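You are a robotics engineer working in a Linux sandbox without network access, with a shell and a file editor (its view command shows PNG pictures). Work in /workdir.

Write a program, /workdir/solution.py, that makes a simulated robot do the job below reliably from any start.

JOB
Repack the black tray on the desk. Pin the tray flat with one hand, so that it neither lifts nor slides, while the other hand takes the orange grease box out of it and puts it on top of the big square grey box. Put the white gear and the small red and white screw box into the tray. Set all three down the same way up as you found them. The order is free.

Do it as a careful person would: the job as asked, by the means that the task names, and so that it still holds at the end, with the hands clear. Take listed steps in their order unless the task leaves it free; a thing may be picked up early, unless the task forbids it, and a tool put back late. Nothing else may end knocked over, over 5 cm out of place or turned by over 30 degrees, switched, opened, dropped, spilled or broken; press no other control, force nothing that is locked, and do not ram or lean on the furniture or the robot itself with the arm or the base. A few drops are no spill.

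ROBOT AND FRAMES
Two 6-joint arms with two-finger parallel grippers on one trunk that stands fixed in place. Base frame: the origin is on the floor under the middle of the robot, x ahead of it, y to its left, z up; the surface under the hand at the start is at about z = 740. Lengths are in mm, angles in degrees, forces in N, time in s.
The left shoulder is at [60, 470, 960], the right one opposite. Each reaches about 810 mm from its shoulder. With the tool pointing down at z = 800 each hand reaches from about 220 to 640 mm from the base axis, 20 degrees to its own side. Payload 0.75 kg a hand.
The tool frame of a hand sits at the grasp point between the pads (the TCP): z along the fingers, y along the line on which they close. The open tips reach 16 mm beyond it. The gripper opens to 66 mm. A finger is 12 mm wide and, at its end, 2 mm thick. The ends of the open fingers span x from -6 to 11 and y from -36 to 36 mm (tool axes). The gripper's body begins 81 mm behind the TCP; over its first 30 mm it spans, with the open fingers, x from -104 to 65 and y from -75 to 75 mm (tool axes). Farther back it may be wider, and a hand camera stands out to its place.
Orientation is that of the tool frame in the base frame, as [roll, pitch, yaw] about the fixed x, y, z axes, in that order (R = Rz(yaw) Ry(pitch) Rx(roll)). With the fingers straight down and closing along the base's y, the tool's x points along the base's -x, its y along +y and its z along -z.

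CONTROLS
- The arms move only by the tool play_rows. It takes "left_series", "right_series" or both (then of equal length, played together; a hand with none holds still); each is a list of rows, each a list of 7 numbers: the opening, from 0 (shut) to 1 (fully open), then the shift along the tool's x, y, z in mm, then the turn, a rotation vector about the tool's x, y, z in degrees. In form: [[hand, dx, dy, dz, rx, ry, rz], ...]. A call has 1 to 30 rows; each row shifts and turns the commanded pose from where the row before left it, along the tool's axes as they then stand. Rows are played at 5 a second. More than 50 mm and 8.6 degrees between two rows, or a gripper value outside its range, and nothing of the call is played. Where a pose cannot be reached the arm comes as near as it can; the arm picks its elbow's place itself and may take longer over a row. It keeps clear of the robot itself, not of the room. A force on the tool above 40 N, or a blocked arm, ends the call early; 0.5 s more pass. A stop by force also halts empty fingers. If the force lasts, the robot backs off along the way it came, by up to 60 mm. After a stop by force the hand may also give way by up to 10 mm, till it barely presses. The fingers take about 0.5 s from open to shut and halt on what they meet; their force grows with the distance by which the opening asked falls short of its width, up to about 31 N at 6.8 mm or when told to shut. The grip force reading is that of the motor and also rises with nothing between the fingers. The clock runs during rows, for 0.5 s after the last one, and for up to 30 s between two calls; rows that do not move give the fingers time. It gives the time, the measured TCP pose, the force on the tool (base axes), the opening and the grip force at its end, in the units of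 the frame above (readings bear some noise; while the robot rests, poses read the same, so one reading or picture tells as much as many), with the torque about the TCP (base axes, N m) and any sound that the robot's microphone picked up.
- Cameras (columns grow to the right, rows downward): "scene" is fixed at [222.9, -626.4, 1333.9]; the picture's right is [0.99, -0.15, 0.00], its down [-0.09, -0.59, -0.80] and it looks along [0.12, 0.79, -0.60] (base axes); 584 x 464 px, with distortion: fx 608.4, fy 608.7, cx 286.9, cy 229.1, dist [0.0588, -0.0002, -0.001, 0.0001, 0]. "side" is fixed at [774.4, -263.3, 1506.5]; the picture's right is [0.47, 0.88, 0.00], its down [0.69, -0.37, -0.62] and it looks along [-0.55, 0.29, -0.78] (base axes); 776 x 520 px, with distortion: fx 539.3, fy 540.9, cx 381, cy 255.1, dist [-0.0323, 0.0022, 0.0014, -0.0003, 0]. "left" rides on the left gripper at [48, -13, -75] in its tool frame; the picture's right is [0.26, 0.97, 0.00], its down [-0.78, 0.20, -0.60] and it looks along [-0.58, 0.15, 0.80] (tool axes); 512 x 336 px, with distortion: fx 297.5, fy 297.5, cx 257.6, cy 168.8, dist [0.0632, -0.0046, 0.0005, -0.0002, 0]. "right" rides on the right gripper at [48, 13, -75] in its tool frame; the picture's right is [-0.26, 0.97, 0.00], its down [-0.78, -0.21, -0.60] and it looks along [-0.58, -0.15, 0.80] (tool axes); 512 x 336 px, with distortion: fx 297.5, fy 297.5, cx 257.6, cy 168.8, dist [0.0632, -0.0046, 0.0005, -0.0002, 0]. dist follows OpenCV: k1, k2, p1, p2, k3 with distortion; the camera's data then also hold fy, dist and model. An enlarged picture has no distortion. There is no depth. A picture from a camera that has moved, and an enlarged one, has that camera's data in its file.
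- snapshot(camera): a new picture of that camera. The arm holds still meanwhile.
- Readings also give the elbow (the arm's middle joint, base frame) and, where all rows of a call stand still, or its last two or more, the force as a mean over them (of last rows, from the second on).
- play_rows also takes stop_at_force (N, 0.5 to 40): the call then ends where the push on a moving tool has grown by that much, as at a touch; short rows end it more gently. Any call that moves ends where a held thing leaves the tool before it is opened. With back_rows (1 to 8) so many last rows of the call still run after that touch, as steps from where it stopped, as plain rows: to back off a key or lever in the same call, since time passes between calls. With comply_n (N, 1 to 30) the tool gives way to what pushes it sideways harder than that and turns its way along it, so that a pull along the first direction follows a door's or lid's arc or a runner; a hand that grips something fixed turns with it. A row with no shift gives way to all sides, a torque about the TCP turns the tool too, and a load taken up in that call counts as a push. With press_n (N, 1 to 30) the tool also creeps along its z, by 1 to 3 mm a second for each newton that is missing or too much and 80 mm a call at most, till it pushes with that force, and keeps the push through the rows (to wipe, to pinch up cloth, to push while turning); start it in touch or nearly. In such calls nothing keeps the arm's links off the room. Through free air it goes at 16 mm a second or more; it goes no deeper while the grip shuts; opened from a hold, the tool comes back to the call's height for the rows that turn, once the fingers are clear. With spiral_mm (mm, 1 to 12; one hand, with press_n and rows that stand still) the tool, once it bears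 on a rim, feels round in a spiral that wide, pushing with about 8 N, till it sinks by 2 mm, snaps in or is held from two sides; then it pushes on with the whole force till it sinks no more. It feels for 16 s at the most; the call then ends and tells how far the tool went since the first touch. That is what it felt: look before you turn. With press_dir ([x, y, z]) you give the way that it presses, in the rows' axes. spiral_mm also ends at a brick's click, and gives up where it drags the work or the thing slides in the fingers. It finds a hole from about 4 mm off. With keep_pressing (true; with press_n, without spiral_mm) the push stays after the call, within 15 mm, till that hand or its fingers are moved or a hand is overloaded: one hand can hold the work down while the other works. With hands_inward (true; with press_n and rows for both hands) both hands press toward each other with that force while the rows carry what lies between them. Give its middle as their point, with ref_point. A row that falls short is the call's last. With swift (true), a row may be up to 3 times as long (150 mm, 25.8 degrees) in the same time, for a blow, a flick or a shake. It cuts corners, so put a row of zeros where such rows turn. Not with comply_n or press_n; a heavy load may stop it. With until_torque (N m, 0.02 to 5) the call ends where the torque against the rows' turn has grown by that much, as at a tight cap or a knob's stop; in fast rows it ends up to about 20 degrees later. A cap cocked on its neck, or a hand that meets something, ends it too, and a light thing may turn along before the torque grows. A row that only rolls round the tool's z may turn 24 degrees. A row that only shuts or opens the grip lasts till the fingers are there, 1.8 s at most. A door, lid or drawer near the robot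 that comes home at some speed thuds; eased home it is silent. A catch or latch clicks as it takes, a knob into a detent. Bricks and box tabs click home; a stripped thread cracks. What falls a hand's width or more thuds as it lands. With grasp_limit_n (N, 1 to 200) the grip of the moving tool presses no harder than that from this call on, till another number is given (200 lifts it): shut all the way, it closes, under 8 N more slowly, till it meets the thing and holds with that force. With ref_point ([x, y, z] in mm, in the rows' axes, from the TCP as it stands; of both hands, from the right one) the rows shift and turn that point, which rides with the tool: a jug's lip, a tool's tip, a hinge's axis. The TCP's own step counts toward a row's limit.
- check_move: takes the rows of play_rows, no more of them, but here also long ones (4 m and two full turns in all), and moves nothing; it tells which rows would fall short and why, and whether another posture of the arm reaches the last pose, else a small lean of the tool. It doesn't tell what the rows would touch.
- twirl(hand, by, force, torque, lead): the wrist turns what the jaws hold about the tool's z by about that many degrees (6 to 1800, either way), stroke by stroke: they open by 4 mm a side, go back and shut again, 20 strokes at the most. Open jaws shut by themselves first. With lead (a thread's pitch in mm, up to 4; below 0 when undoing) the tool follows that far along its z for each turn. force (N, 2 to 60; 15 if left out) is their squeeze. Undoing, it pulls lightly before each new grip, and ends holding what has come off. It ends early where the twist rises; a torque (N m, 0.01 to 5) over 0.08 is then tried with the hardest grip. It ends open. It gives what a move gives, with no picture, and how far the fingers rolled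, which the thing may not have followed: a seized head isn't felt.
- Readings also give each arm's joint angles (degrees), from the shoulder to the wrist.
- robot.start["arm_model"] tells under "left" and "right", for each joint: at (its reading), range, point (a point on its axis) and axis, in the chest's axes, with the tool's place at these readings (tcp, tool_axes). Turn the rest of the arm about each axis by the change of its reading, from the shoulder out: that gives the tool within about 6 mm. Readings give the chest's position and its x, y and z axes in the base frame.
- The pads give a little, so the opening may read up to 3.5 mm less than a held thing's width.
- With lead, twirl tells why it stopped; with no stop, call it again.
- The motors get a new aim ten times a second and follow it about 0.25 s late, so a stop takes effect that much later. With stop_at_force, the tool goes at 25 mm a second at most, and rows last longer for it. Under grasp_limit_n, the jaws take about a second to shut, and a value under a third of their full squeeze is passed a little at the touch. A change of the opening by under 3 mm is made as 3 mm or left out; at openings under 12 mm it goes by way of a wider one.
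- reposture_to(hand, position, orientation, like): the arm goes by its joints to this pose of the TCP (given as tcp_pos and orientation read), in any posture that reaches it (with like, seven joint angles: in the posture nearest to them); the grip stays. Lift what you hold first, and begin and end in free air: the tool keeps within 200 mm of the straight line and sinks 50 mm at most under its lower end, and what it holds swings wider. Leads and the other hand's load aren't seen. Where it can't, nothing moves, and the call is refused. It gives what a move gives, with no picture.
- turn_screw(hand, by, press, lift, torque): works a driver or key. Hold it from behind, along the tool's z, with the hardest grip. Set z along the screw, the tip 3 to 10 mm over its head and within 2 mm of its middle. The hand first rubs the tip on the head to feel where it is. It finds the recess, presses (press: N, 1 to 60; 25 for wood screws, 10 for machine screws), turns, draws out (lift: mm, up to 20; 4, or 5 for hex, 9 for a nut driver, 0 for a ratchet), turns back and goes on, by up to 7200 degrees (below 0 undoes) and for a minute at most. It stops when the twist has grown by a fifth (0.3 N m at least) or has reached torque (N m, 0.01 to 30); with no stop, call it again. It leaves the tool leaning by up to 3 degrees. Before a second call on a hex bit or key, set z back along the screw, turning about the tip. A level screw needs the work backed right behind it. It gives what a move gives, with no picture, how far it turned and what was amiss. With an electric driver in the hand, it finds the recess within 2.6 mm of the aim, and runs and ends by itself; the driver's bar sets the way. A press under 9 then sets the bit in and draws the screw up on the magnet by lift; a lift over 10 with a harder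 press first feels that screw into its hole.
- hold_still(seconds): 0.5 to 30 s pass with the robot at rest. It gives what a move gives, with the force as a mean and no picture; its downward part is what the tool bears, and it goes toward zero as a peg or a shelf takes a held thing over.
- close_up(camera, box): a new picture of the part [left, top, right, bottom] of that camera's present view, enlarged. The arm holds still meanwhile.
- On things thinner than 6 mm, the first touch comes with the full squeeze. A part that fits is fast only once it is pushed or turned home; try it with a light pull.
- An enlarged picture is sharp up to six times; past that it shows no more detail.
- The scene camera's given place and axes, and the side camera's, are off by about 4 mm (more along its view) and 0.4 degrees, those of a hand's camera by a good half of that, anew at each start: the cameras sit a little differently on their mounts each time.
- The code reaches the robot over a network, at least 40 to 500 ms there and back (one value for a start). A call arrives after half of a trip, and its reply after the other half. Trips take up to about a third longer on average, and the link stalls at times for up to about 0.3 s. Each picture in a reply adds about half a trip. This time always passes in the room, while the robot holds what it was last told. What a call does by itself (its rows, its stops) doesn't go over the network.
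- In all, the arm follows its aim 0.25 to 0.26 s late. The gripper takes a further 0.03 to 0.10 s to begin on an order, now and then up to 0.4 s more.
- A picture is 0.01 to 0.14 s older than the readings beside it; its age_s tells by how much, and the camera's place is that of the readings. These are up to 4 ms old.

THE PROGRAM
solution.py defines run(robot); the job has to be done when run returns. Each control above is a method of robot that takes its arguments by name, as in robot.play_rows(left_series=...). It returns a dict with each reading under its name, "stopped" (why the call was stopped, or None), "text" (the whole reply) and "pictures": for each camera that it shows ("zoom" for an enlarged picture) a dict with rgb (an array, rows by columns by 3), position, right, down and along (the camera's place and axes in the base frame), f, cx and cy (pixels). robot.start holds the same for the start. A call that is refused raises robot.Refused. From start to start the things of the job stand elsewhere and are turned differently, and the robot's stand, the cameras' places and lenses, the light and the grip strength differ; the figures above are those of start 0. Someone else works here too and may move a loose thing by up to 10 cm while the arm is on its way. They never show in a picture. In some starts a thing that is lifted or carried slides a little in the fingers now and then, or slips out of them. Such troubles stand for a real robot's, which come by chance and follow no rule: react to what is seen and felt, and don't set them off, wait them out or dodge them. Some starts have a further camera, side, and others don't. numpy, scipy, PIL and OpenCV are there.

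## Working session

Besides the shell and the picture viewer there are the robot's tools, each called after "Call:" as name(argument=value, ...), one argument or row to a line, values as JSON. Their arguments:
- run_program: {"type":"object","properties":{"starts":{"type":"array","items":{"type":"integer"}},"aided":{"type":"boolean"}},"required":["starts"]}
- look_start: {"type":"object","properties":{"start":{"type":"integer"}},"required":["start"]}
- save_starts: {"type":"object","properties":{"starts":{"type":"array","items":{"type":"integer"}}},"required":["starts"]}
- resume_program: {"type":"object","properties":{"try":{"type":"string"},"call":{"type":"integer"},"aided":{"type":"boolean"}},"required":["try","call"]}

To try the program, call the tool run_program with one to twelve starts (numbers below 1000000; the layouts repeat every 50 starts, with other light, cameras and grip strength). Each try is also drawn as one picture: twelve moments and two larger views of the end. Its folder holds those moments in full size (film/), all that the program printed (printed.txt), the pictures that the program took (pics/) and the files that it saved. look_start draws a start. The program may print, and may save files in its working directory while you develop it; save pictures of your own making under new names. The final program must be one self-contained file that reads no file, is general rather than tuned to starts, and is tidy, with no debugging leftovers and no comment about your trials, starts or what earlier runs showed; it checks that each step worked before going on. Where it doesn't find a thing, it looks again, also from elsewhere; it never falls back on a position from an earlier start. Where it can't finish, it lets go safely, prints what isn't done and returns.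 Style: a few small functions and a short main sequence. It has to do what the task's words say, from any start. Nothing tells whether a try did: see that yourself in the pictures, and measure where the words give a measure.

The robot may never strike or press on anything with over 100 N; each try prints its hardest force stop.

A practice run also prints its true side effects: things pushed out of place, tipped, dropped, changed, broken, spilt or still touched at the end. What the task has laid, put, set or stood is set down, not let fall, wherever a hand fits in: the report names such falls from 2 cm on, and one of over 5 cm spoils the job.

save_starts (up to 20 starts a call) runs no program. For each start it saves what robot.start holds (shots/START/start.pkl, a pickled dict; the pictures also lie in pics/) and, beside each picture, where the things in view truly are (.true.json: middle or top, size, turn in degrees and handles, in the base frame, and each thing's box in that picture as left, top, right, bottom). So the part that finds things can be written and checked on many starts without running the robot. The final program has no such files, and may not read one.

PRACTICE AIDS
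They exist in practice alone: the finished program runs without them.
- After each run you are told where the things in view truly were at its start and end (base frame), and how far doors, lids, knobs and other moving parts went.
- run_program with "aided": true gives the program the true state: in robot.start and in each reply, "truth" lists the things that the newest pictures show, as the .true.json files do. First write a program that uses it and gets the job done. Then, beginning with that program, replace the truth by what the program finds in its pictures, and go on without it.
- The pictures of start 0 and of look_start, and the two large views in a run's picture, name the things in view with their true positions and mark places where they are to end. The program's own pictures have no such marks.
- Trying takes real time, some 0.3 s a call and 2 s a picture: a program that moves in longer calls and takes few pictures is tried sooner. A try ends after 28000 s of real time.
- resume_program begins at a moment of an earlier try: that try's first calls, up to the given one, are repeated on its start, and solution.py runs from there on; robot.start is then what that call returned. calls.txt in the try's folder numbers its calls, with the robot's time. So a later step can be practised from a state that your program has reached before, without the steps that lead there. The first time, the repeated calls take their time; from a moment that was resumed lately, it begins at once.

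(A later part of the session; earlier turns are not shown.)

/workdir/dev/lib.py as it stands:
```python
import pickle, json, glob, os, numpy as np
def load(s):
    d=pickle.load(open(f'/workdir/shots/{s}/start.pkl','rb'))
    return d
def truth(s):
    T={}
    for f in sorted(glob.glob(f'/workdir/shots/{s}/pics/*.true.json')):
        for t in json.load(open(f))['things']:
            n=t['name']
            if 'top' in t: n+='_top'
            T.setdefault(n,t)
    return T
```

```bash
cd /workdir/dev; python3 -c "
from lib import *
import cv2
for k in range(4):
    ims=[]
    for s in range(k*12,k*12+12):
        im=load(s)['pictures']['scene']['rgb'][:,:,::-1].copy()
        im=cv2.resize(im,(500,397),interpolation=cv2.INTER_AREA)
        cv2.putText(im,str(s),(5,25),0,0.9,(0,255,255),2)
        ims.append(im)
    cv2.imwrite(f'sheet{k}.png',np.vstack([np.hstack(ims[i*4:i*4+4]) for i in range(3)]))
for s in range(60):
    d=load(s); print(s,{c:(p['rgb'].shape[:2],p['f']) for c,p in d['pictures'].items()},d['left_tcp_pos'],d['right_tcp_pos'], d['chest position'])
"
```

```text
0 {'scene': ((464, 584), 608.4), 'right': ((336, 512), 297.5), 'left': ((336, 512), 297.5), 'side': ((520, 776), 539.3)} [321.3, 148.9, 1024.0] [330.8, -125.5, 1015.0] [-0.2, 0.1, 960.2]
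1 {'scene': ((464, 584), 617.4), 'right': ((336, 512), 297.5), 'left': ((336, 512), 297.5), 'side': ((520, 776), 682.3)} [386.1, 158.5, 965.7] [387.4, -155.7, 953.2] [0.0, -0.1, 960.0]
2 {'scene': ((464, 584), 617.4), 'right': ((336, 512), 297.5), 'left': ((336, 512), 297.5), 'side': ((520, 776), 682.3)} [372.6, 185.9, 1020.3] [344.9, -77.9, 1013.9] [-0.1, 0.2, 960.0]
3 {'scene': ((464, 584), 612.5), 'right': ((336, 512), 297.5), 'left': ((336, 512), 297.5), 'side': ((520, 776), 682.3)} [302.3, 184.8, 972.8] [334.6, -115.6, 1027.9] [0.0, -0.2, 959.9]
4 {'scene': ((464, 584), 512.2), 'right': ((336, 512), 297.5), 'left': ((336, 512), 297.5), 'side': ((520, 776), 682.3)} [390.9, 262.1, 1052.8] [280.6, -73.0, 1052.9] [0.1, -0.1, 960.0]
5 {'scene': ((464, 584), 521.9), 'right': ((336, 512), 297.5), 'left': ((336, 512), 297.5), 'side': ((520, 776), 682.3)} [334.7, 116.8, 996.1] [332.6, -121.6, 1022.8] [-0.1, 0.2, 959.8]
6 {'scene': ((464, 584), 617.4), 'right': ((336, 512), 297.5), 'left': ((336, 512), 297.5), 'side': ((520, 776), 682.3)} [364.8, 202.5, 953.6] [379.1, -174.5, 971.2] [-0.2, 0.1, 960.1]
7 {'scene': ((464, 584), 617.4), 'right': ((336, 512), 297.5), 'left': ((336, 512), 297.5), 'side': ((520, 776), 682.3)} [393.7, 138.4, 973.7] [380.2, -175.2, 995.3] [-0.1, -0.1, 959.6]
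8 {'scene': ((464, 584), 547.8), 'right': ((336, 512), 297.5), 'left': ((336, 512), 297.5), 'side': ((520, 776), 682.3)} [359.8, 208.8, 968.2] [349.7, -52.6, 997.5] [-0.0, -0.1, 960.0]
9 {'scene': ((464, 584), 509.8), 'right': ((336, 512), 297.5), 'left': ((336, 512), 297.5), 'side': ((520, 776), 682.3)} [316.5, 158.1, 1058.2] [395.8, -134.1, 950.9] [-0.1, -0.0, 960.0]
10 {'scene': ((464, 584), 569.5), 'right': ((336, 512), 297.5), 'left': ((336, 512), 297.5), 'side': ((520, 776), 560.6)} [367.0, 197.1, 967.5] [349.9, -50.2, 981.8] [0.0, 0.0, 960.1]
11 {'scene': ((464, 584), 609.0), 'right': ((336, 512), 297.5), 'left': ((336, 512), 297.5), 'side': ((520, 776), 676.6)} [300.3, 186.8, 970.2] [344.9, -77.9, 997.2] [0.2, -0.0, 959.9]
12 {'scene': ((464, 584), 494.9), 'right': ((336, 512), 297.5), 'left': ((336, 512), 297.5), 'side': ((520, 776), 653.8)} [326.9, 136.0, 1050.0] [406.4, -95.9, 951.2] [-0.1, 0.2, 959.9]
13 {'scene': ((464, 584), 553.7), 'right': ((336, 512), 297.5), 'left': ((336, 512), 297.5), 'side': ((520, 776), 682.3)} [347.3, 233.0, 988.6] [331.3, -125.3, 1039.7] [-0.1, 0.0, 960.0]
14 {'scene': ((464, 584), 617.4), 'right': ((336, 512), 297.5), 'left': ((336, 512), 297.5), 'side': ((520, 776), 682.3)} [377.0, 178.3, 1006.1] [336.5, -109.1, 1007.3] [0.0, 0.0, 960.1]
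15 {'scene': ((464, 584), 569.4), 'right': ((336, 512), 297.5), 'left': ((336, 512), 297.5), 'side': ((520, 776), 588.8)} [359.4, 210.5, 1047.1] [339.4, -102.3, 1023.6] [0.4, 0.1, 959.9]
16 {'scene': ((464, 584), 528.9), 'right': ((336, 512), 297.5), 'left': ((336, 512), 297.5), 'side': ((520, 776), 682.3)} [374.1, 182.1, 971.1] [337.9, -103.3, 1034.8] [-0.0, 0.1, 960.0]
17 {'scene': ((464, 584), 535.2), 'right': ((336, 512), 297.5), 'left': ((336, 512), 297.5), 'side': ((520, 776), 682.3)} [364.1, 206.4, 1013.8] [342.8, -85.8, 1000.4] [-0.1, 0.2, 960.1]
18 {'scene': ((464, 584), 617.4), 'right': ((336, 512), 297.5), 'left': ((336, 512), 297.5), 'side': ((520, 776), 559.6)} [383.6, 160.4, 952.3] [371.9, -192.7, 1023.9] [0.0, 0.1, 960.1]
19 {'scene': ((464, 584), 617.4), 'right': ((336, 512), 297.5), 'left': ((336, 512), 297.5), 'side': ((520, 776), 682.3)} [314.7, 162.3, 1055.7] [341.3, -94.9, 1023.4] [0.0, -0.1, 960.0]
20 {'scene': ((464, 584), 617.4), 'right': ((336, 512), 297.5), 'left': ((336, 512), 297.5), 'side': ((520, 776), 682.3)} [356.8, 217.7, 973.8] [338.1, -103.6, 986.2] [0.1, -0.2, 959.8]
21 {'scene': ((464, 584), 542.5), 'right': ((336, 512), 297.5), 'left': ((336, 512), 297.5), 'side': ((520, 776), 682.3)} [379.0, 252.3, 980.4] [405.7, -100.1, 946.8] [0.1, 0.2, 960.0]
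22 {'scene': ((464, 584), 617.4), 'right': ((336, 512), 297.5), 'left': ((336, 512), 297.5), 'side': ((520, 776), 631.3)} [285.2, 210.5, 957.8] [343.0, -87.3, 1018.1] [-0.1, 0.3, 960.0]
23 {'scene': ((464, 584), 617.4), 'right': ((336, 512), 297.5), 'left': ((336, 512), 297.5), 'side': ((520, 776), 682.3)} [376.2, 181.8, 995.4] [281.9, -67.7, 1031.7] [0.0, 0.0, 960.1]
24 {'scene': ((464, 584), 517.1), 'right': ((336, 512), 297.5), 'left': ((336, 512), 297.5), 'side': ((520, 776), 682.3)} [338.6, 241.9, 983.1] [341.3, -92.1, 998.2] [-0.1, 0.0, 960.0]
25 {'scene': ((464, 584), 587.4), 'right': ((336, 512), 297.5), 'left': ((336, 512), 297.5), 'side': ((520, 776), 682.3)} [329.9, 129.5, 1031.9] [315.9, -160.5, 1042.4] [0.0, -0.1, 960.0]
26 {'scene': ((464, 584), 575.0), 'right': ((336, 512), 297.5), 'left': ((336, 512), 297.5), 'side': ((520, 776), 682.3)} [370.7, 193.9, 1037.0] [338.7, -101.9, 1020.9] [-0.0, 0.1, 960.1]
27 {'scene': ((464, 584), 598.7), 'right': ((336, 512), 297.5), 'left': ((336, 512), 297.5), 'side': ((520, 776), 682.3)} [329.6, 205.4, 1135.9] [322.4, -145.9, 1021.1] [-0.1, -0.0, 960.0]
28 {'scene': ((464, 584), 487.0), 'right': ((336, 512), 297.5), 'left': ((336, 512), 297.5), 'side': ((520, 776), 682.3)} [302.7, 183.6, 998.6] [283.9, -58.3, 928.2] [0.0, 0.1, 959.9]
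29 {'scene': ((464, 584), 617.4), 'right': ((336, 512), 297.5), 'left': ((336, 512), 297.5), 'side': ((520, 776), 549.3)} [346.9, 233.3, 1053.4] [350.1, -50.5, 971.7] [-0.0, 0.0, 960.0]
30 {'scene': ((464, 584), 617.4), 'right': ((336, 512), 297.5), 'left': ((336, 512), 297.5), 'side': ((520, 776), 682.3)} [311.1, 169.1, 1050.2] [342.1, -90.8, 1023.3] [0.1, 0.1, 960.0]
31 {'scene': ((464, 584), 548.9), 'right': ((336, 512), 297.5), 'left': ((336, 512), 297.5), 'side': ((520, 776), 571.9)} [348.7, 227.8, 1041.4] [344.3, -78.6, 1012.9] [-0.1, 0.1, 960.0]
32 {'scene': ((464, 584), 609.2), 'right': ((336, 512), 297.5), 'left': ((336, 512), 297.5), 'side': ((520, 776), 682.3)} [331.6, 122.9, 998.1] [365.4, -204.4, 1027.8] [-0.2, 0.1, 960.0]
33 {'scene': ((464, 584), 612.3), 'right': ((336, 512), 297.5), 'left': ((336, 512), 297.5), 'side': ((520, 776), 682.3)} [360.6, 211.3, 1020.6] [332.4, -120.6, 1018.4] [-0.0, -0.1, 959.9]
34 {'scene': ((464, 584), 608.1), 'right': ((336, 512), 297.5), 'left': ((336, 512), 297.5), 'side': ((520, 776), 682.3)} [389.3, 147.0, 949.3] [406.9, -265.5, 1027.9] [-0.2, 0.0, 960.0]
35 {'scene': ((464, 584), 534.6), 'right': ((336, 512), 297.5), 'left': ((336, 512), 297.5), 'side': ((520, 776), 652.3)} [327.8, 135.0, 1002.9] [329.7, -129.2, 1024.6] [0.0, -0.1, 960.1]
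36 {'scene': ((464, 584), 519.7), 'right': ((336, 512), 297.5), 'left': ((336, 512), 297.5), 'side': ((520, 776), 682.3)} [327.8, 132.9, 1002.2] [335.1, -112.9, 980.5] [0.0, -0.1, 960.0]
37 {'scene': ((464, 584), 604.4), 'right': ((336, 512), 297.5), 'left': ((336, 512), 297.5), 'side': ((520, 776), 682.3)} [365.3, 204.0, 981.0] [427.4, -194.6, 951.8] [-0.0, -0.0, 960.0]
38 {'scene': ((464, 584), 578.1), 'right': ((336, 512), 297.5), 'left': ((336, 512), 297.5), 'side': ((520, 776), 682.3)} [335.4, 247.2, 1029.6] [282.9, -66.0, 1055.9] [0.1, 0.0, 960.1]
39 {'scene': ((464, 584), 617.4), 'right': ((336, 512), 297.5), 'left': ((336, 512), 297.5), 'side': ((520, 776), 585.9)} [287.8, 205.1, 962.6] [329.9, -129.7, 1003.1] [0.1, -0.1, 960.0]
40 {'scene': ((464, 584), 522.0), 'right': ((336, 512), 297.5), 'left': ((336, 512), 297.5), 'side': ((520, 776), 682.3)} [352.2, 225.3, 961.8] [341.0, -95.0, 1001.7] [0.0, -0.0, 960.1]
41 {'scene': ((464, 584), 531.9), 'right': ((336, 512), 297.5), 'left': ((336, 512), 297.5), 'side': ((520, 776), 682.3)} [346.5, 234.3, 1026.3] [344.3, -82.5, 1012.3] [-0.3, 0.0, 959.9]
42 {'scene': ((464, 584), 604.5), 'right': ((336, 512), 297.5), 'left': ((336, 512), 297.5), 'side': ((520, 776), 682.3)} [332.8, 117.7, 1008.6] [325.2, -140.0, 1015.3] [-0.0, -0.1, 960.1]
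43 {'scene': ((464, 584), 518.2), 'right': ((336, 512), 297.5), 'left': ((336, 512), 297.5), 'side': ((520, 776), 682.3)} [365.6, 197.9, 1009.4] [336.8, -107.2, 988.5] [0.1, -0.1, 960.1]
44 {'scene': ((464, 584), 548.6), 'right': ((336, 512), 297.5), 'left': ((336, 512), 297.5), 'side': ((520, 776), 682.3)} [289.7, 204.2, 1051.3] [335.7, -113.0, 1047.9] [-0.1, -0.0, 959.9]
45 {'scene': ((464, 584), 607.8), 'right': ((336, 512), 297.5), 'left': ((336, 512), 297.5), 'side': ((520, 776), 682.3)} [315.8, 160.2, 1039.8] [330.5, -127.1, 984.7] [0.0, -0.1, 960.1]
46 {'scene': ((464, 584), 617.4), 'right': ((336, 512), 297.5), 'left': ((336, 512), 297.5), 'side': ((520, 776), 682.3)} [370.9, 190.3, 1017.9] [327.6, -135.1, 1004.6] [-0.1, 0.0, 960.2]
47 {'scene': ((464, 584), 536.9), 'right': ((336, 512), 297.5), 'left': ((336, 512), 297.5), 'side': ((520, 776), 682.3)} [338.5, 104.8, 1024.6] [329.0, -130.4, 1044.1] [0.0, -0.1, 960.0]
48 {'scene': ((464, 584), 595.7), 'right': ((336, 512), 297.5), 'left': ((336, 512), 297.5), 'side': ((520, 776), 682.3)} [362.4, 206.0, 1023.8] [331.4, -124.4, 1045.7] [0.2, 0.1, 960.1]
49 {'scene': ((464, 584), 617.4), 'right': ((336, 512), 297.5), 'left': ((336, 512), 297.5), 'side': ((520, 776), 682.3)} [368.9, 194.3, 1037.0] [405.9, -97.1, 954.1] [-0.1, -0.0, 960.0]
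50 {'scene': ((464, 584), 499.8), 'right': ((336, 512), 297.5), 'left': ((336, 512), 297.5), 'side': ((520, 776), 659.5)} [334.1, 116.5, 1003.1] [374.5, -186.2, 1014.2] [0.1, 0.1, 960.1]
51 {'scene': ((464, 584), 604.9), 'right': ((336, 512), 297.5), 'left': ((336, 512), 297.5), 'side': ((520, 776), 682.3)} [364.1, 207.0, 996.3] [341.8, -89.9, 983.6] [-0.1, 0.1, 960.2]
52 {'scene': ((464, 584), 525.7), 'right': ((336, 512), 297.5), 'left': ((336, 512), 297.5), 'side': ((520, 776), 682.3)} [298.7, 190.4, 954.3] [333.7, -117.7, 1022.3] [-0.1, -0.2, 960.2]
53 {'scene': ((464, 584), 531.1), 'right': ((336, 512), 297.5), 'left': ((336, 512), 297.5), 'side': ((520, 776), 656.9)} [361.8, 206.8, 1057.0] [341.4, -93.9, 996.6] [-0.1, -0.0, 960.0]
54 {'scene': ((464, 584), 511.4), 'right': ((336, 512), 297.5), 'left': ((336, 512), 297.5), 'side': ((520, 776), 682.3)} [347.1, 232.2, 973.8] [352.0, -33.0, 959.6] [-0.0, 0.1, 959.9]
55 {'scene': ((464, 584), 617.4), 'right': ((336, 512), 297.5), 'left': ((336, 512), 297.5), 'side': ((520, 776), 656.6)} [321.9, 148.5, 1017.5] [337.0, -108.6, 1022.9] [0.0, -0.0, 960.1]
56 {'scene': ((464, 584), 617.4), 'right': ((336, 512), 297.5), 'left': ((336, 512), 297.5), 'side': ((520, 776), 682.3)} [301.9, 186.6, 1055.7] [333.8, -117.1, 985.0] [0.2, 0.1, 960.0]
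57 {'scene': ((464, 584), 594.4), 'right': ((336, 512), 297.5), 'left': ((336, 512), 297.5), 'side': ((520, 776), 682.3)} [322.5, 145.8, 1038.8] [317.6, -157.8, 1056.6] [-0.1, -0.0, 960.0]
58 {'scene': ((464, 584), 510.2), 'right': ((336, 512), 297.5), 'left': ((336, 512), 297.5), 'side': ((520, 776), 682.3)} [280.6, 215.7, 959.3] [338.9, -102.8, 1035.2] [-0.0, 0.1, 960.0]
59 {'scene': ((464, 584), 617.4), 'right': ((336, 512), 297.5), 'left': ((336, 512), 297.5), 'side': ((520, 776), 636.5)} [326.8, 135.2, 997.4] [333.4, -118.8, 1041.2] [0.0, 0.0, 959.9]
```

View /workdir/dev/sheet0.png

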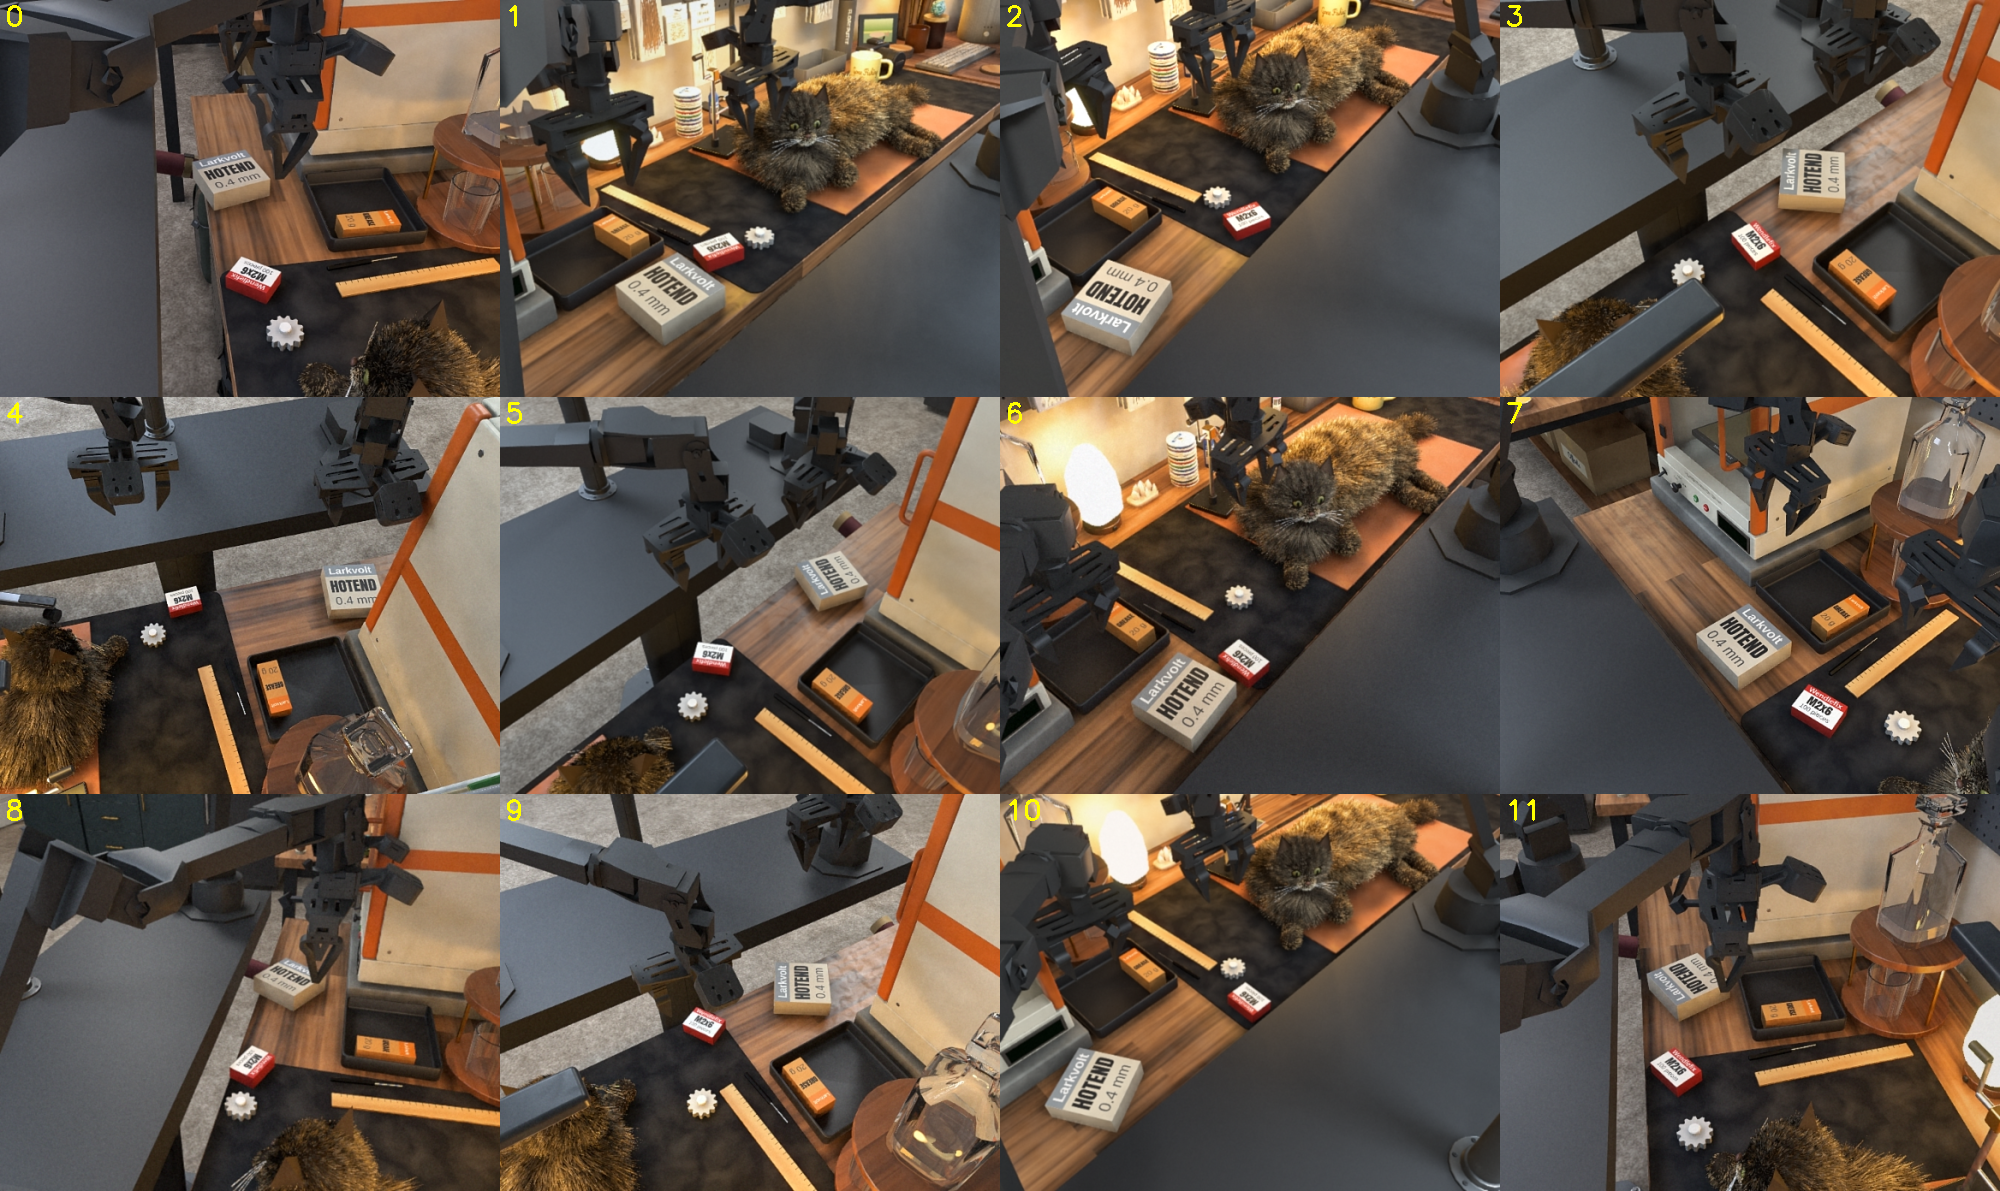

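View /workdir/dev/sheet2.png

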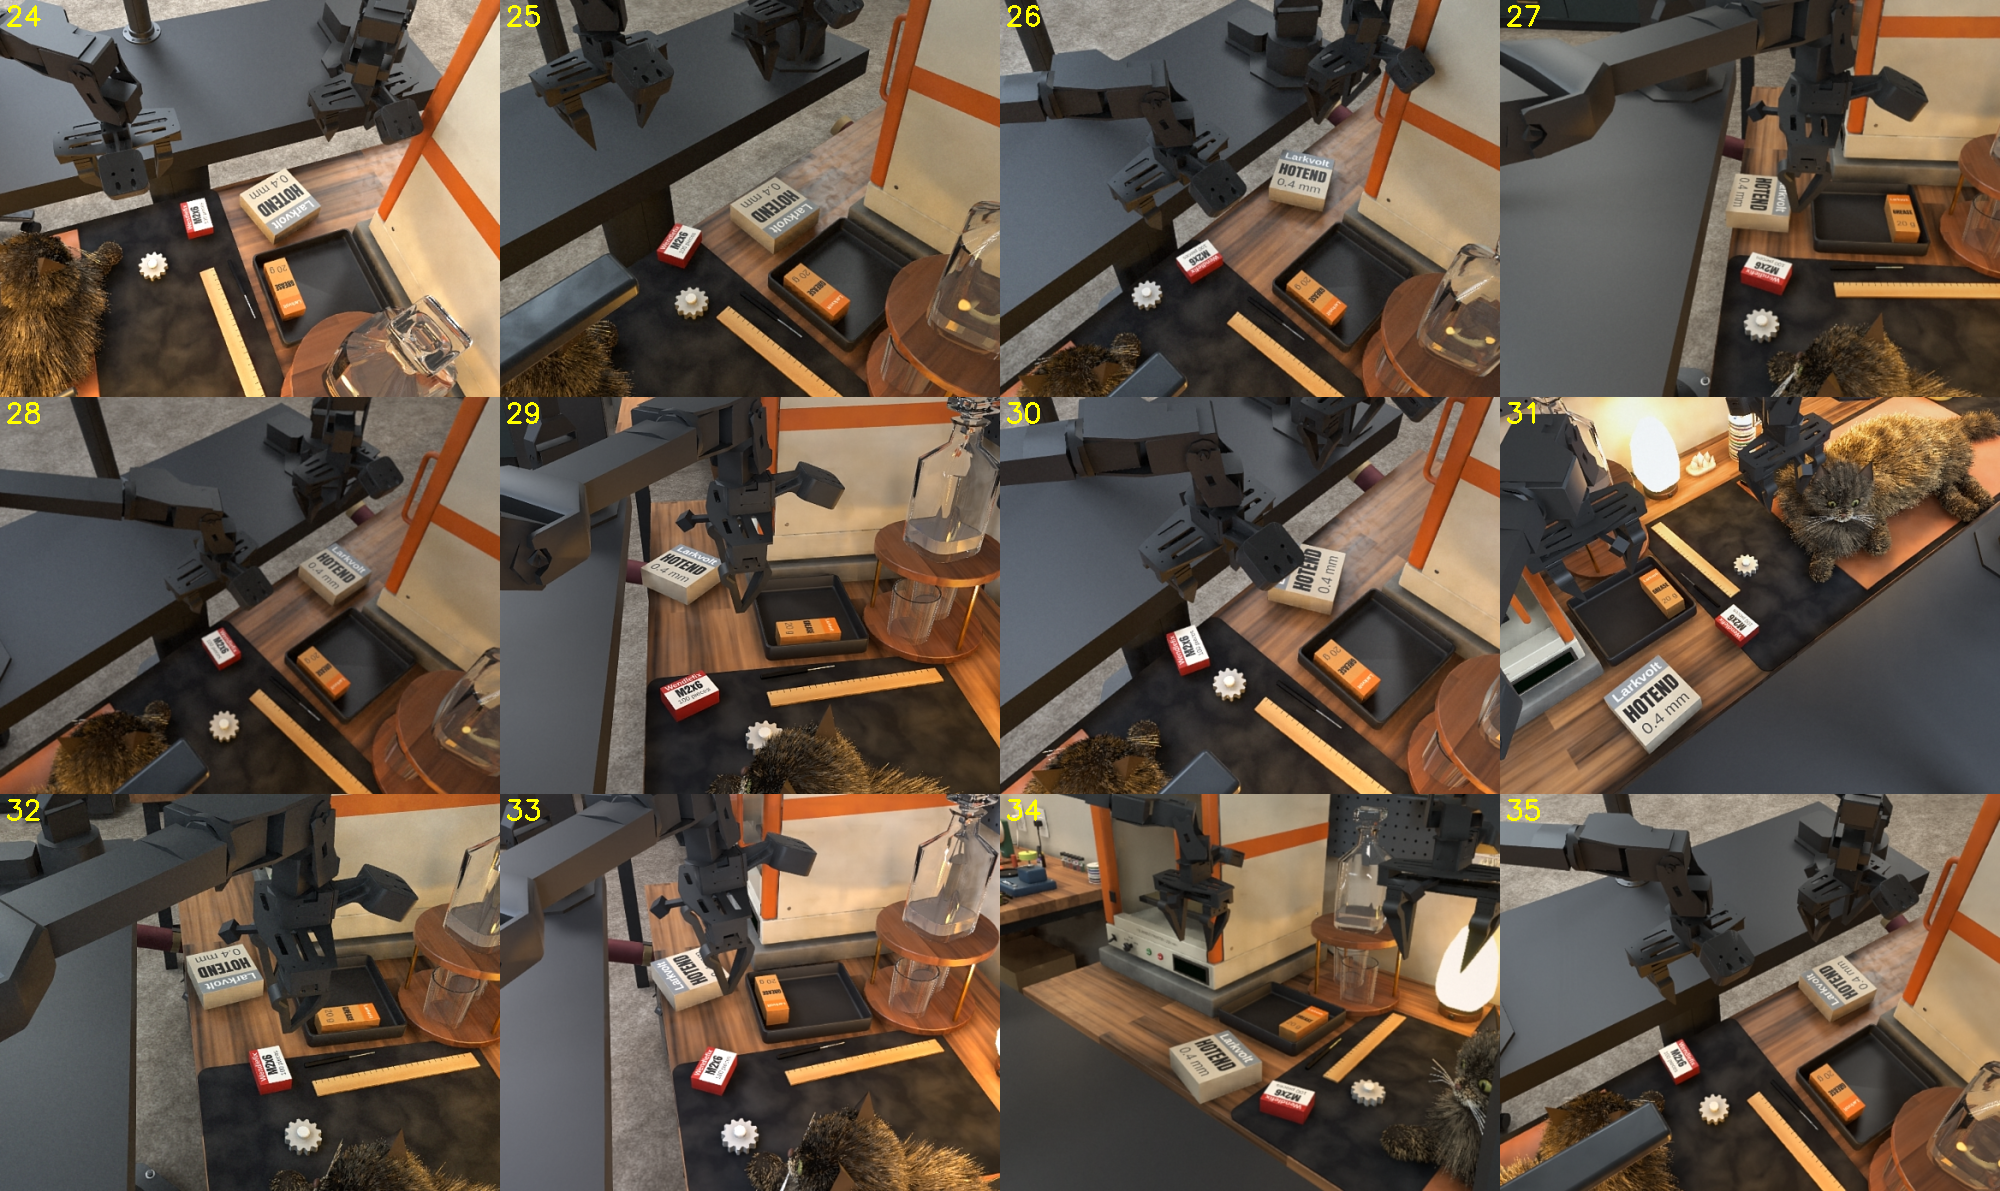

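```bash
cd /workdir/dev; python3 -c "
from lib import *
import cv2
ims=[]
for s in [13,39,47,27,33,38]:
    P=load(s)['pictures']
    a=P['scene']['rgb'][:,:,::-1].copy(); b=P['side']['rgb'][:,:,::-1].copy()
    a=cv2.resize(a,(500,397)); b=cv2.resize(b,(592,397))
    im=np.hstack([a,b]); cv2.putText(im,str(s),(5,25),0,0.9,(0,255,255),2)
    ims.append(im)
cv2.imwrite('odd.png',np.vstack([np.hstack(ims[i*2:i*2+2]) for i in range(3)]))
for s in [0,1,2,4,13,27,39,47]:
    T=truth(s); print(s)
    for n,t in T.items():
        if n in('printer door','whisky stand','plush cat','decanter','whisky glass','desk vise','ruler','bodkin','build plate','printer stop button', 'desk vise crank'): print('   ',n,{k:v for k,v in t.items() if k not in('name','box')})
"
```

```text
0
    printer door {'centre': [475.0, 360.0, 1046.0], 'handles': [[442.0, 235.0, 1045.0]], 'moves': 'turns', 'axis': [0.0, 0.0, -1.0], 'pivot': [472.0, 520.0, 1040.0], 'now': 0.0, 'shut_open': [0.0, 115.0]}
    bodkin {'centre': [500.0, -64.0, 747.0], 'size': [121.0, 8.0, 9.0], 'yaw': 5.0, 'tilt': 0, 'foot_top_z': [743.0, 752.0]}
    ruler {'centre': [580.0, -105.0, 745.0], 'size': [28.0, 270.0, 4.0], 'yaw': -86.0, 'tilt': 0, 'foot_top_z': [743.0, 747.0]}
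    build plate {'centre': [644.0, 375.0, 916.0], 'size': [220.0, 239.0, 3.0], 'yaw': -90.0, 'tilt': 0, 'foot_top_z': [915.0, 918.0]}
    decanter {'centre': [735.0, 26.0, 999.0], 'size': [96.0, 96.0, 195.0], 'yaw': -75.0, 'tilt': 1, 'foot_top_z': [901.0, 1098.0]}
1
    bodkin {'centre': [500.0, -14.0, 747.0], 'size': [121.0, 8.0, 9.0], 'yaw': 5.0, 'tilt': 0, 'foot_top_z': [743.0, 752.0]}
    printer door {'centre': [475.0, 410.0, 1046.0], 'handles': [[442.0, 285.0, 1045.0]], 'moves': 'turns', 'axis': [0.0, 0.0, -1.0], 'pivot': [472.0, 570.0, 1040.0], 'now': 0.0, 'shut_open': [0.0, 115.0]}
    ruler {'centre': [580.0, -55.0, 745.0], 'size': [28.0, 270.0, 4.0], 'yaw': -86.0, 'tilt': 0, 'foot_top_z': [743.0, 747.0]}
    desk vise crank {'centre': [660.0, -324.0, 933.0], 'handles': [[649.0, -263.0, 982.0]], 'moves': 'turns', 'axis': [-0.17, 0.98, 0.0], 'pivot': [658.0, -316.0, 932.0], 'now': 0.0, 'shut_open': [0.0, 360.0]}
    decanter {'centre': [735.0, 76.0, 999.0], 'size': [96.0, 96.0, 195.0], 'yaw': -75.0, 'tilt': 1, 'foot_top_z': [901.0, 1098.0]}
    build plate {'centre': [644.0, 425.0, 916.0], 'size': [220.0, 239.0, 3.0], 'yaw': -90.0, 'tilt': 0, 'foot_top_z': [915.0, 918.0]}
    whisky glass {'centre': [699.0, 46.0, 799.0], 'size': [74.0, 70.0, 85.0], 'yaw': -90.0, 'tilt': 1, 'foot_top_z': [756.0, 842.0]}
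    plush cat {'centre': [437.0, -561.0, 853.0], 'size': [713.0, 321.0, 213.0], 'yaw': -90.0, 'tilt': 0, 'foot_top_z': [747.0, 960.0]}
    whisky stand {'centre': [735.0, 76.0, 822.0], 'size': [196.0, 191.0, 160.0], 'yaw': -90.0, 'tilt': 1, 'foot_top_z': [740.0, 903.0]}
2
    printer door {'centre': [425.0, 410.0, 1046.0], 'handles': [[392.0, 285.0, 1045.0]], 'moves': 'turns', 'axis': [0.0, 0.0, -1.0], 'pivot': [422.0, 570.0, 1040.0], 'now': 0.0, 'shut_open': [0.0, 115.0]}
    bodkin {'centre': [450.0, -14.0, 747.0], 'size': [121.0, 8.0, 9.0], 'yaw': 5.0, 'tilt': 0, 'foot_top_z': [743.0, 752.0]}
    printer stop button {'centre': [423.0, 405.0, 821.0], 'handles': [[421.0, 405.0, 821.0]], 'moves': 'slides', 'axis': [1.0, 0.0, 0.0], 'now': -0.0, 'shut_open': [0.0, 3.0]}
    ruler {'centre': [530.0, -55.0, 745.0], 'size': [28.0, 270.0, 4.0], 'yaw': -86.0, 'tilt': 0, 'foot_top_z': [743.0, 747.0]}
    decanter {'centre': [685.0, 76.0, 999.0], 'size': [96.0, 96.0, 195.0], 'yaw': -75.0, 'tilt': 1, 'foot_top_z': [901.0, 1098.0]}
    build plate {'centre': [594.0, 425.0, 916.0], 'size': [220.0, 239.0, 3.0], 'yaw': -90.0, 'tilt': 0, 'foot_top_z': [915.0, 918.0]}
    desk vise crank {'centre': [610.0, -324.0, 933.0], 'handles': [[599.0, -263.0, 982.0]], 'moves': 'turns', 'axis': [-0.17, 0.98, 0.0], 'pivot': [608.0, -316.0, 932.0], 'now': 0.0, 'shut_open': [0.0, 360.0]}
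    whisky stand {'centre': [685.0, 76.0, 822.0], 'size': [196.0, 191.0, 160.0], 'yaw': -90.0, 'tilt': 1, 'foot_top_z': [740.0, 903.0]}
4
    printer door {'centre': [475.0, 460.0, 1046.0], 'handles': [[442.0, 335.0, 1045.0]], 'moves': 'turns', 'axis': [0.0, 0.0, -1.0], 'pivot': [472.0, 620.0, 1040.0], 'now': 0.0, 'shut_open': [0.0, 115.0]}
    printer stop button {'centre': [473.0, 455.0, 821.0], 'handles': [[471.0, 455.0, 821.0]], 'moves': 'slides', 'axis': [1.0, 0.0, 0.0], 'now': -0.0, 'shut_open': [0.0, 3.0]}
    build plate {'centre': [644.0, 475.0, 916.0], 'size': [220.0, 239.0, 3.0], 'yaw': -90.0, 'tilt': 0, 'foot_top_z': [915.0, 918.0]}
    bodkin {'centre': [500.0, 36.0, 747.0], 'size': [121.0, 8.0, 9.0], 'yaw': 5.0, 'tilt': 0, 'foot_top_z': [743.0, 752.0]}
    decanter {'centre': [735.0, 126.0, 999.0], 'size': [96.0, 96.0, 195.0], 'yaw': -75.0, 'tilt': 1, 'foot_top_z': [901.0, 1098.0]}
13
    printer door {'centre': [475.0, 410.0, 1046.0], 'handles': [[442.0, 285.0, 1045.0]], 'moves': 'turns', 'axis': [0.0, 0.0, -1.0], 'pivot': [472.0, 570.0, 1040.0], 'now': 0.0, 'shut_open': [0.0, 115.0]}
    bodkin {'centre': [500.0, -14.0, 747.0], 'size': [121.0, 8.0, 9.0], 'yaw': 5.0, 'tilt': 0, 'foot_top_z': [743.0, 752.0]}
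    build plate {'centre': [644.0, 425.0, 916.0], 'size': [220.0, 239.0, 3.0], 'yaw': -90.0, 'tilt': 0, 'foot_top_z': [915.0, 918.0]}
    ruler {'centre': [580.0, -55.0, 745.0], 'size': [28.0, 270.0, 4.0], 'yaw': -86.0, 'tilt': 0, 'foot_top_z': [743.0, 747.0]}
    desk vise crank {'centre': [660.0, -324.0, 933.0], 'handles': [[649.0, -263.0, 982.0]], 'moves': 'turns', 'axis': [-0.17, 0.98, 0.0], 'pivot': [658.0, -316.0, 932.0], 'now': 0.0, 'shut_open': [0.0, 360.0]}
    decanter {'centre': [735.0, 76.0, 999.0], 'size': [96.0, 96.0, 195.0], 'yaw': -75.0, 'tilt': 1, 'foot_top_z': [901.0, 1098.0]}
27
    printer door {'centre': [425.0, 410.0, 1046.0], 'handles': [[392.0, 285.0, 1045.0]], 'moves': 'turns', 'axis': [0.0, 0.0, -1.0], 'pivot': [422.0, 570.0, 1040.0], 'now': 0.0, 'shut_open': [0.0, 115.0]}
    bodkin {'centre': [450.0, -14.0, 747.0], 'size': [121.0, 8.0, 9.0], 'yaw': 5.0, 'tilt': 0, 'foot_top_z': [743.0, 752.0]}
    desk vise crank {'centre': [610.0, -324.0, 933.0], 'handles': [[599.0, -263.0, 982.0]], 'moves': 'turns', 'axis': [-0.17, 0.98, 0.0], 'pivot': [608.0, -316.0, 932.0], 'now': 0.0, 'shut_open': [0.0, 360.0]}
    ruler {'centre': [530.0, -55.0, 745.0], 'size': [28.0, 270.0, 4.0], 'yaw': -86.0, 'tilt': 0, 'foot_top_z': [743.0, 747.0]}
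    printer stop button {'centre': [423.0, 405.0, 821.0], 'handles': [[421.0, 405.0, 821.0]], 'moves': 'slides', 'axis': [1.0, 0.0, 0.0], 'now': -0.0, 'shut_open': [0.0, 3.0]}
39
    printer door {'centre': [425.0, 410.0, 1046.0], 'handles': [[392.0, 285.0, 1045.0]], 'moves': 'turns', 'axis': [0.0, 0.0, -1.0], 'pivot': [422.0, 570.0, 1040.0], 'now': 0.0, 'shut_open': [0.0, 115.0]}
    bodkin {'centre': [450.0, -14.0, 747.0], 'size': [121.0, 8.0, 9.0], 'yaw': 5.0, 'tilt': 0, 'foot_top_z': [743.0, 752.0]}
    ruler {'centre': [530.0, -55.0, 745.0], 'size': [28.0, 270.0, 4.0], 'yaw': -86.0, 'tilt': 0, 'foot_top_z': [743.0, 747.0]}
    desk vise crank {'centre': [610.0, -324.0, 933.0], 'handles': [[599.0, -263.0, 982.0]], 'moves': 'turns', 'axis': [-0.17, 0.98, 0.0], 'pivot': [608.0, -316.0, 932.0], 'now': 0.0, 'shut_open': [0.0, 360.0]}
    build plate {'centre': [594.0, 425.0, 916.0], 'size': [220.0, 239.0, 3.0], 'yaw': -90.0, 'tilt': 0, 'foot_top_z': [915.0, 918.0]}
    decanter {'centre': [685.0, 76.0, 999.0], 'size': [96.0, 96.0, 195.0], 'yaw': -75.0, 'tilt': 1, 'foot_top_z': [901.0, 1098.0]}
47
    printer door {'centre': [475.0, 360.0, 1046.0], 'handles': [[442.0, 235.0, 1045.0]], 'moves': 'turns', 'axis': [0.0, 0.0, -1.0], 'pivot': [472.0, 520.0, 1040.0], 'now': 0.0, 'shut_open': [0.0, 115.0]}
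    bodkin {'centre': [500.0, -64.0, 747.0], 'size': [121.0, 8.0, 9.0], 'yaw': 5.0, 'tilt': 0, 'foot_top_z': [743.0, 752.0]}
    ruler {'centre': [580.0, -105.0, 745.0], 'size': [28.0, 270.0, 4.0], 'yaw': -86.0, 'tilt': 0, 'foot_top_z': [743.0, 747.0]}
    decanter {'centre': [735.0, 26.0, 999.0], 'size': [96.0, 96.0, 195.0], 'yaw': -75.0, 'tilt': 1, 'foot_top_z': [901.0, 1098.0]}
    desk vise crank {'centre': [660.0, -374.0, 933.0], 'handles': [[649.0, -313.0, 982.0]], 'moves': 'turns', 'axis': [-0.17, 0.98, 0.0], 'pivot': [658.0, -366.0, 932.0], 'now': 0.0, 'shut_open': [0.0, 360.0]}
    build plate {'centre': [644.0, 375.0, 916.0], 'size': [220.0, 239.0, 3.0], 'yaw': -90.0, 'tilt': 0, 'foot_top_z': [915.0, 918.0]}
    whisky glass {'centre': [699.0, -4.0, 799.0], 'size': [74.0, 70.0, 85.0], 'yaw': -90.0, 'tilt': 1, 'foot_top_z': [756.0, 842.0]}
```

View /workdir/dev/odd.png

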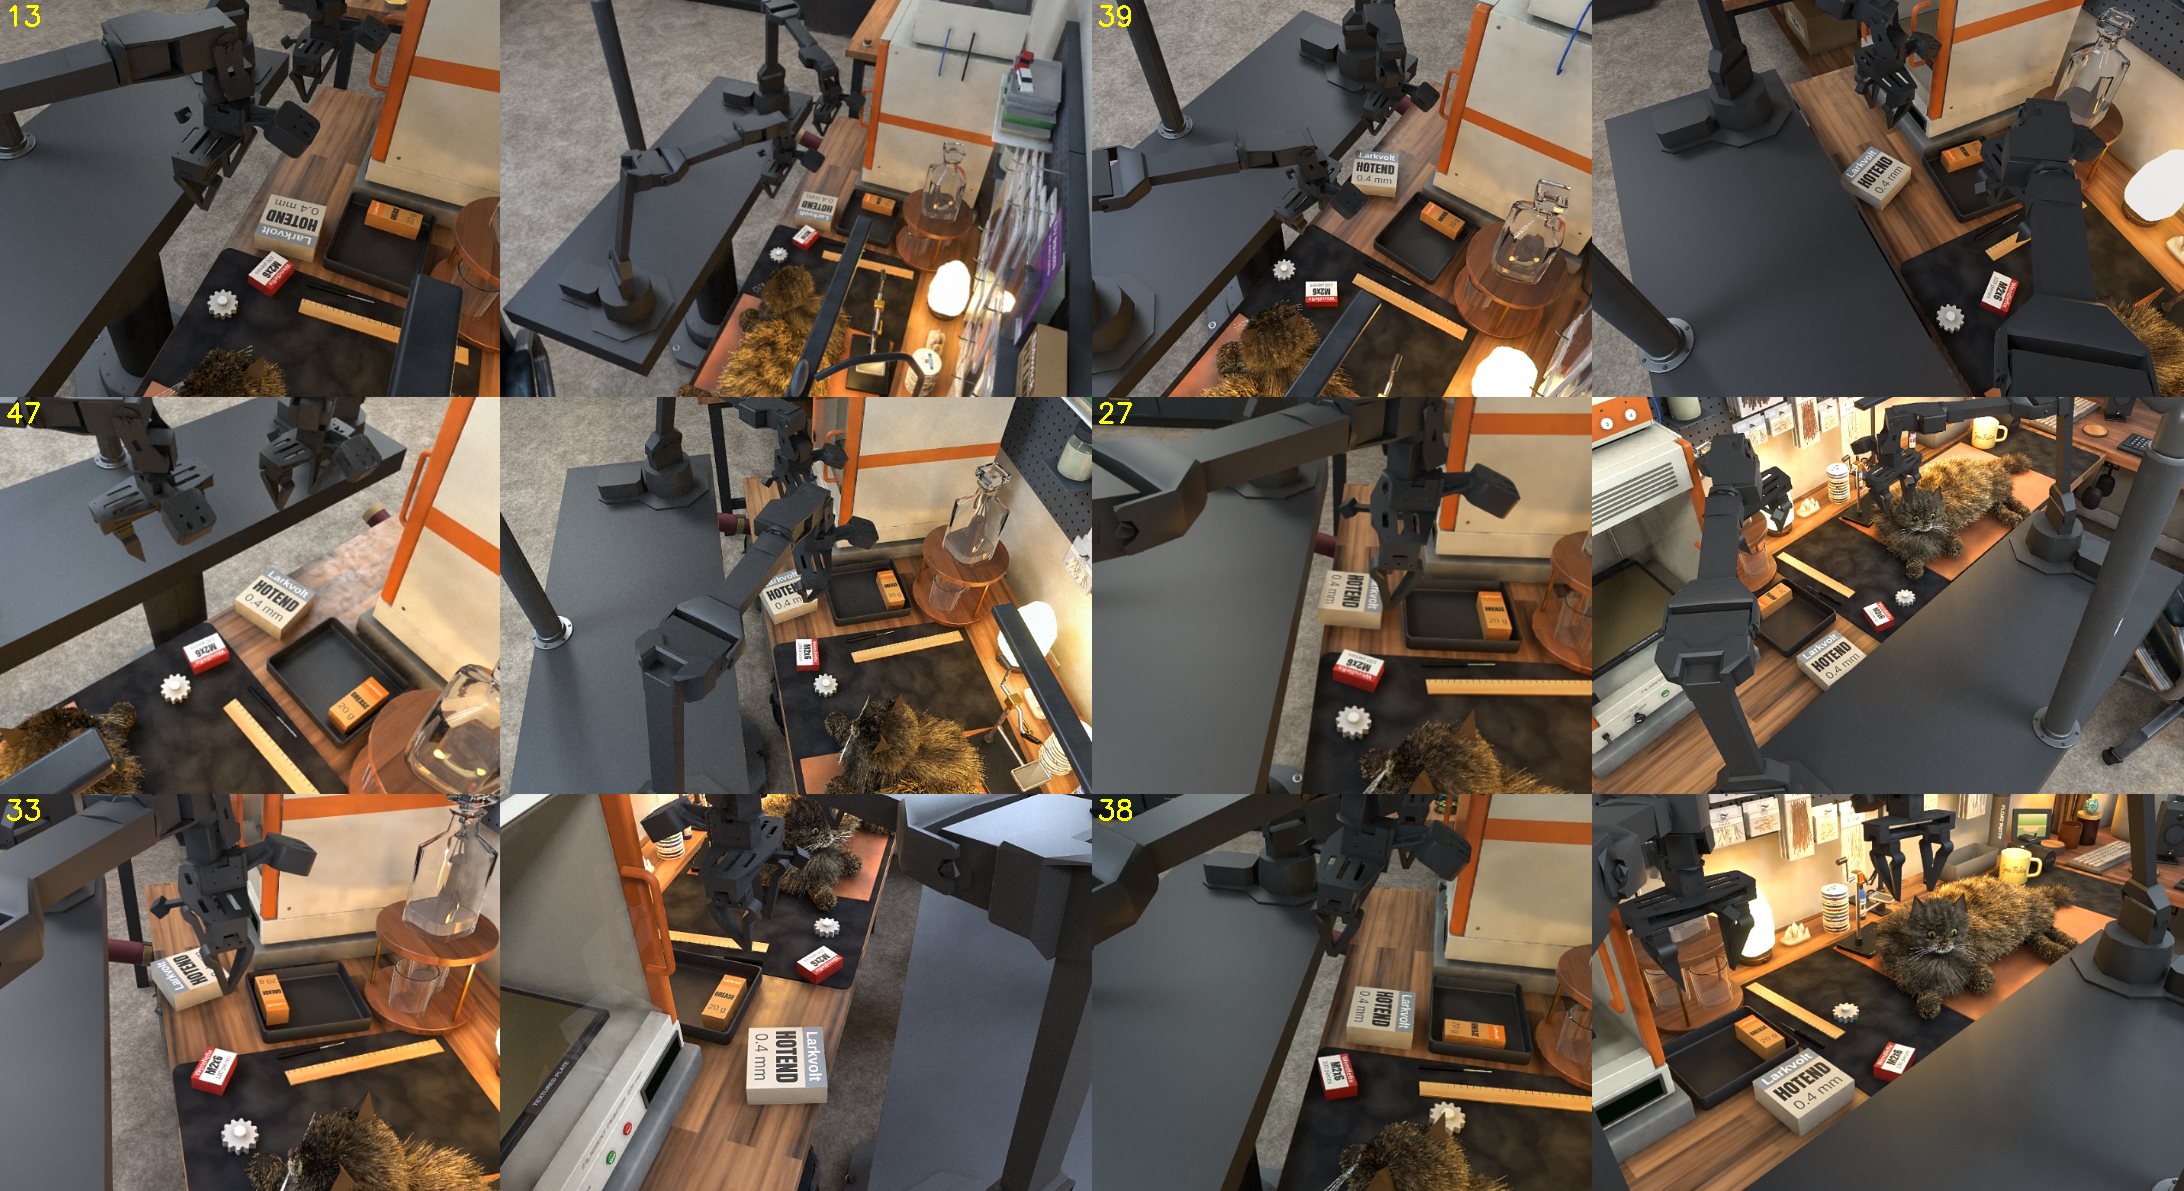

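```bash
cd /workdir; cat > solution.py <<'E'
import numpy as np, pickle, time
from scipy.spatial.transform import Rotation as Rot
LOG=[]
def pose(r,h):
    return np.array(r[h+'_tcp_pos'],float), Rot.from_euler('xyz',r[h+'_orientation'],degrees=True).as_matrix()
def rows(p0,R0,p1,R1,g,step=30,ang=7):
    rv=Rot.from_matrix(R0.T@R1).as_rotvec()
    n=int(max(1,np.ceil(np.linalg.norm(p1-p0)/step),np.ceil(np.degrees(np.linalg.norm(rv))/ang)))
    out=[];R=R0
    for i in range(n):
        out.append([g,*(R.T@(p1-p0)/n),*np.degrees(rv/n)])
        R=R@Rot.from_rotvec(rv/n).as_matrix()
    return [[float(v) for v in r] for r in out]
def ori(az,tilt,roll):
    D=np.diag([-1.,1,-1])
    return Rot.from_euler('z',az,degrees=True).as_matrix()@Rot.from_euler('y',-tilt,degrees=True).as_matrix()@D@Rot.from_euler('z',roll,degrees=True).as_matrix()
def run(robot):
    r=robot.start
    cmd={h:pose(r,h) for h in('left','right')}
    def go(h,p,R,g=1.0):
        p=np.array(p,float)
        r=robot.play_rows(**{h+'_series':rows(*cmd[h],p,R,g)})
        cmd[h]=(p,R); LOG.append((h,p,R,r))
        pm,Rm=pose(r,h)
        print(h,'t',r['time_s'],'err',(pm-p).round(1),np.degrees(Rot.from_matrix(Rm@R.T).as_rotvec()).round(1),'F',r[h+'_ft_force'],r['stopped'],list(r['pictures']),r[h+'_joint angles'])
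        return r
    r=go('right',[300,-200,950],ori(30,0,0)); print(r['text']); print(r.keys())
    r=robot.hold_still(seconds=1); print(pose(r,'right')[0], r['right_ft_force'])
    r=go('left',[340,60,900],ori(0,0,0))
    for c in('scene','side'):
        LOG.append(('snap',0,0,robot.snapshot(camera=c)))
    LOG.append(('snap',0,0,robot.snapshot(camera='left')))
    z=robot.close_up(camera='scene',box=[200,60,440,300]); LOG.append(('zoom',0,0,z)); print(z['text']); print({k:v for k,v in z['pictures']['zoom'].items() if k!='rgb'}, z['pictures']['zoom']['rgb'].shape)
    r=go('left',[340,60,900],ori(-90,0,0))
    z=robot.close_up(camera='scene',box=[200,60,440,300]); LOG.append(('zoom',0,0,z))
    r=go('left',[340,60,900],ori(-90,0,0),0.0)
    z=robot.close_up(camera='scene',box=[200,60,440,300]); LOG.append(('zoom',0,0,z))
    LOG.append(('snap',0,0,robot.snapshot(camera='left')))
    r=go('left',[400,20,900],ori(0,20,0))
    LOG.append(('snap',0,0,robot.snapshot(camera='left')))
    r=go('left',[480,5,835],ori(0,35,0))
    LOG.append(('snap',0,0,robot.snapshot(camera='left')))
    for d in([0,2,0],[0,2,0],[0,2,0],[0,-2,0],[0,-2,0],[0,-2,0],[0,0,2],[0,0,2],[0,0,2],[0,0,-2],[0,0,-2],[0,0,-2]):
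        r=go('left',cmd['left'][0]+d,cmd['left'][1])
    print(robot.check_move(left_series=[[1,0,0,200,0,0,0]])['text'])
    pickle.dump(LOG,open('log.pkl','wb'))
E
```

```text
(no output)
```

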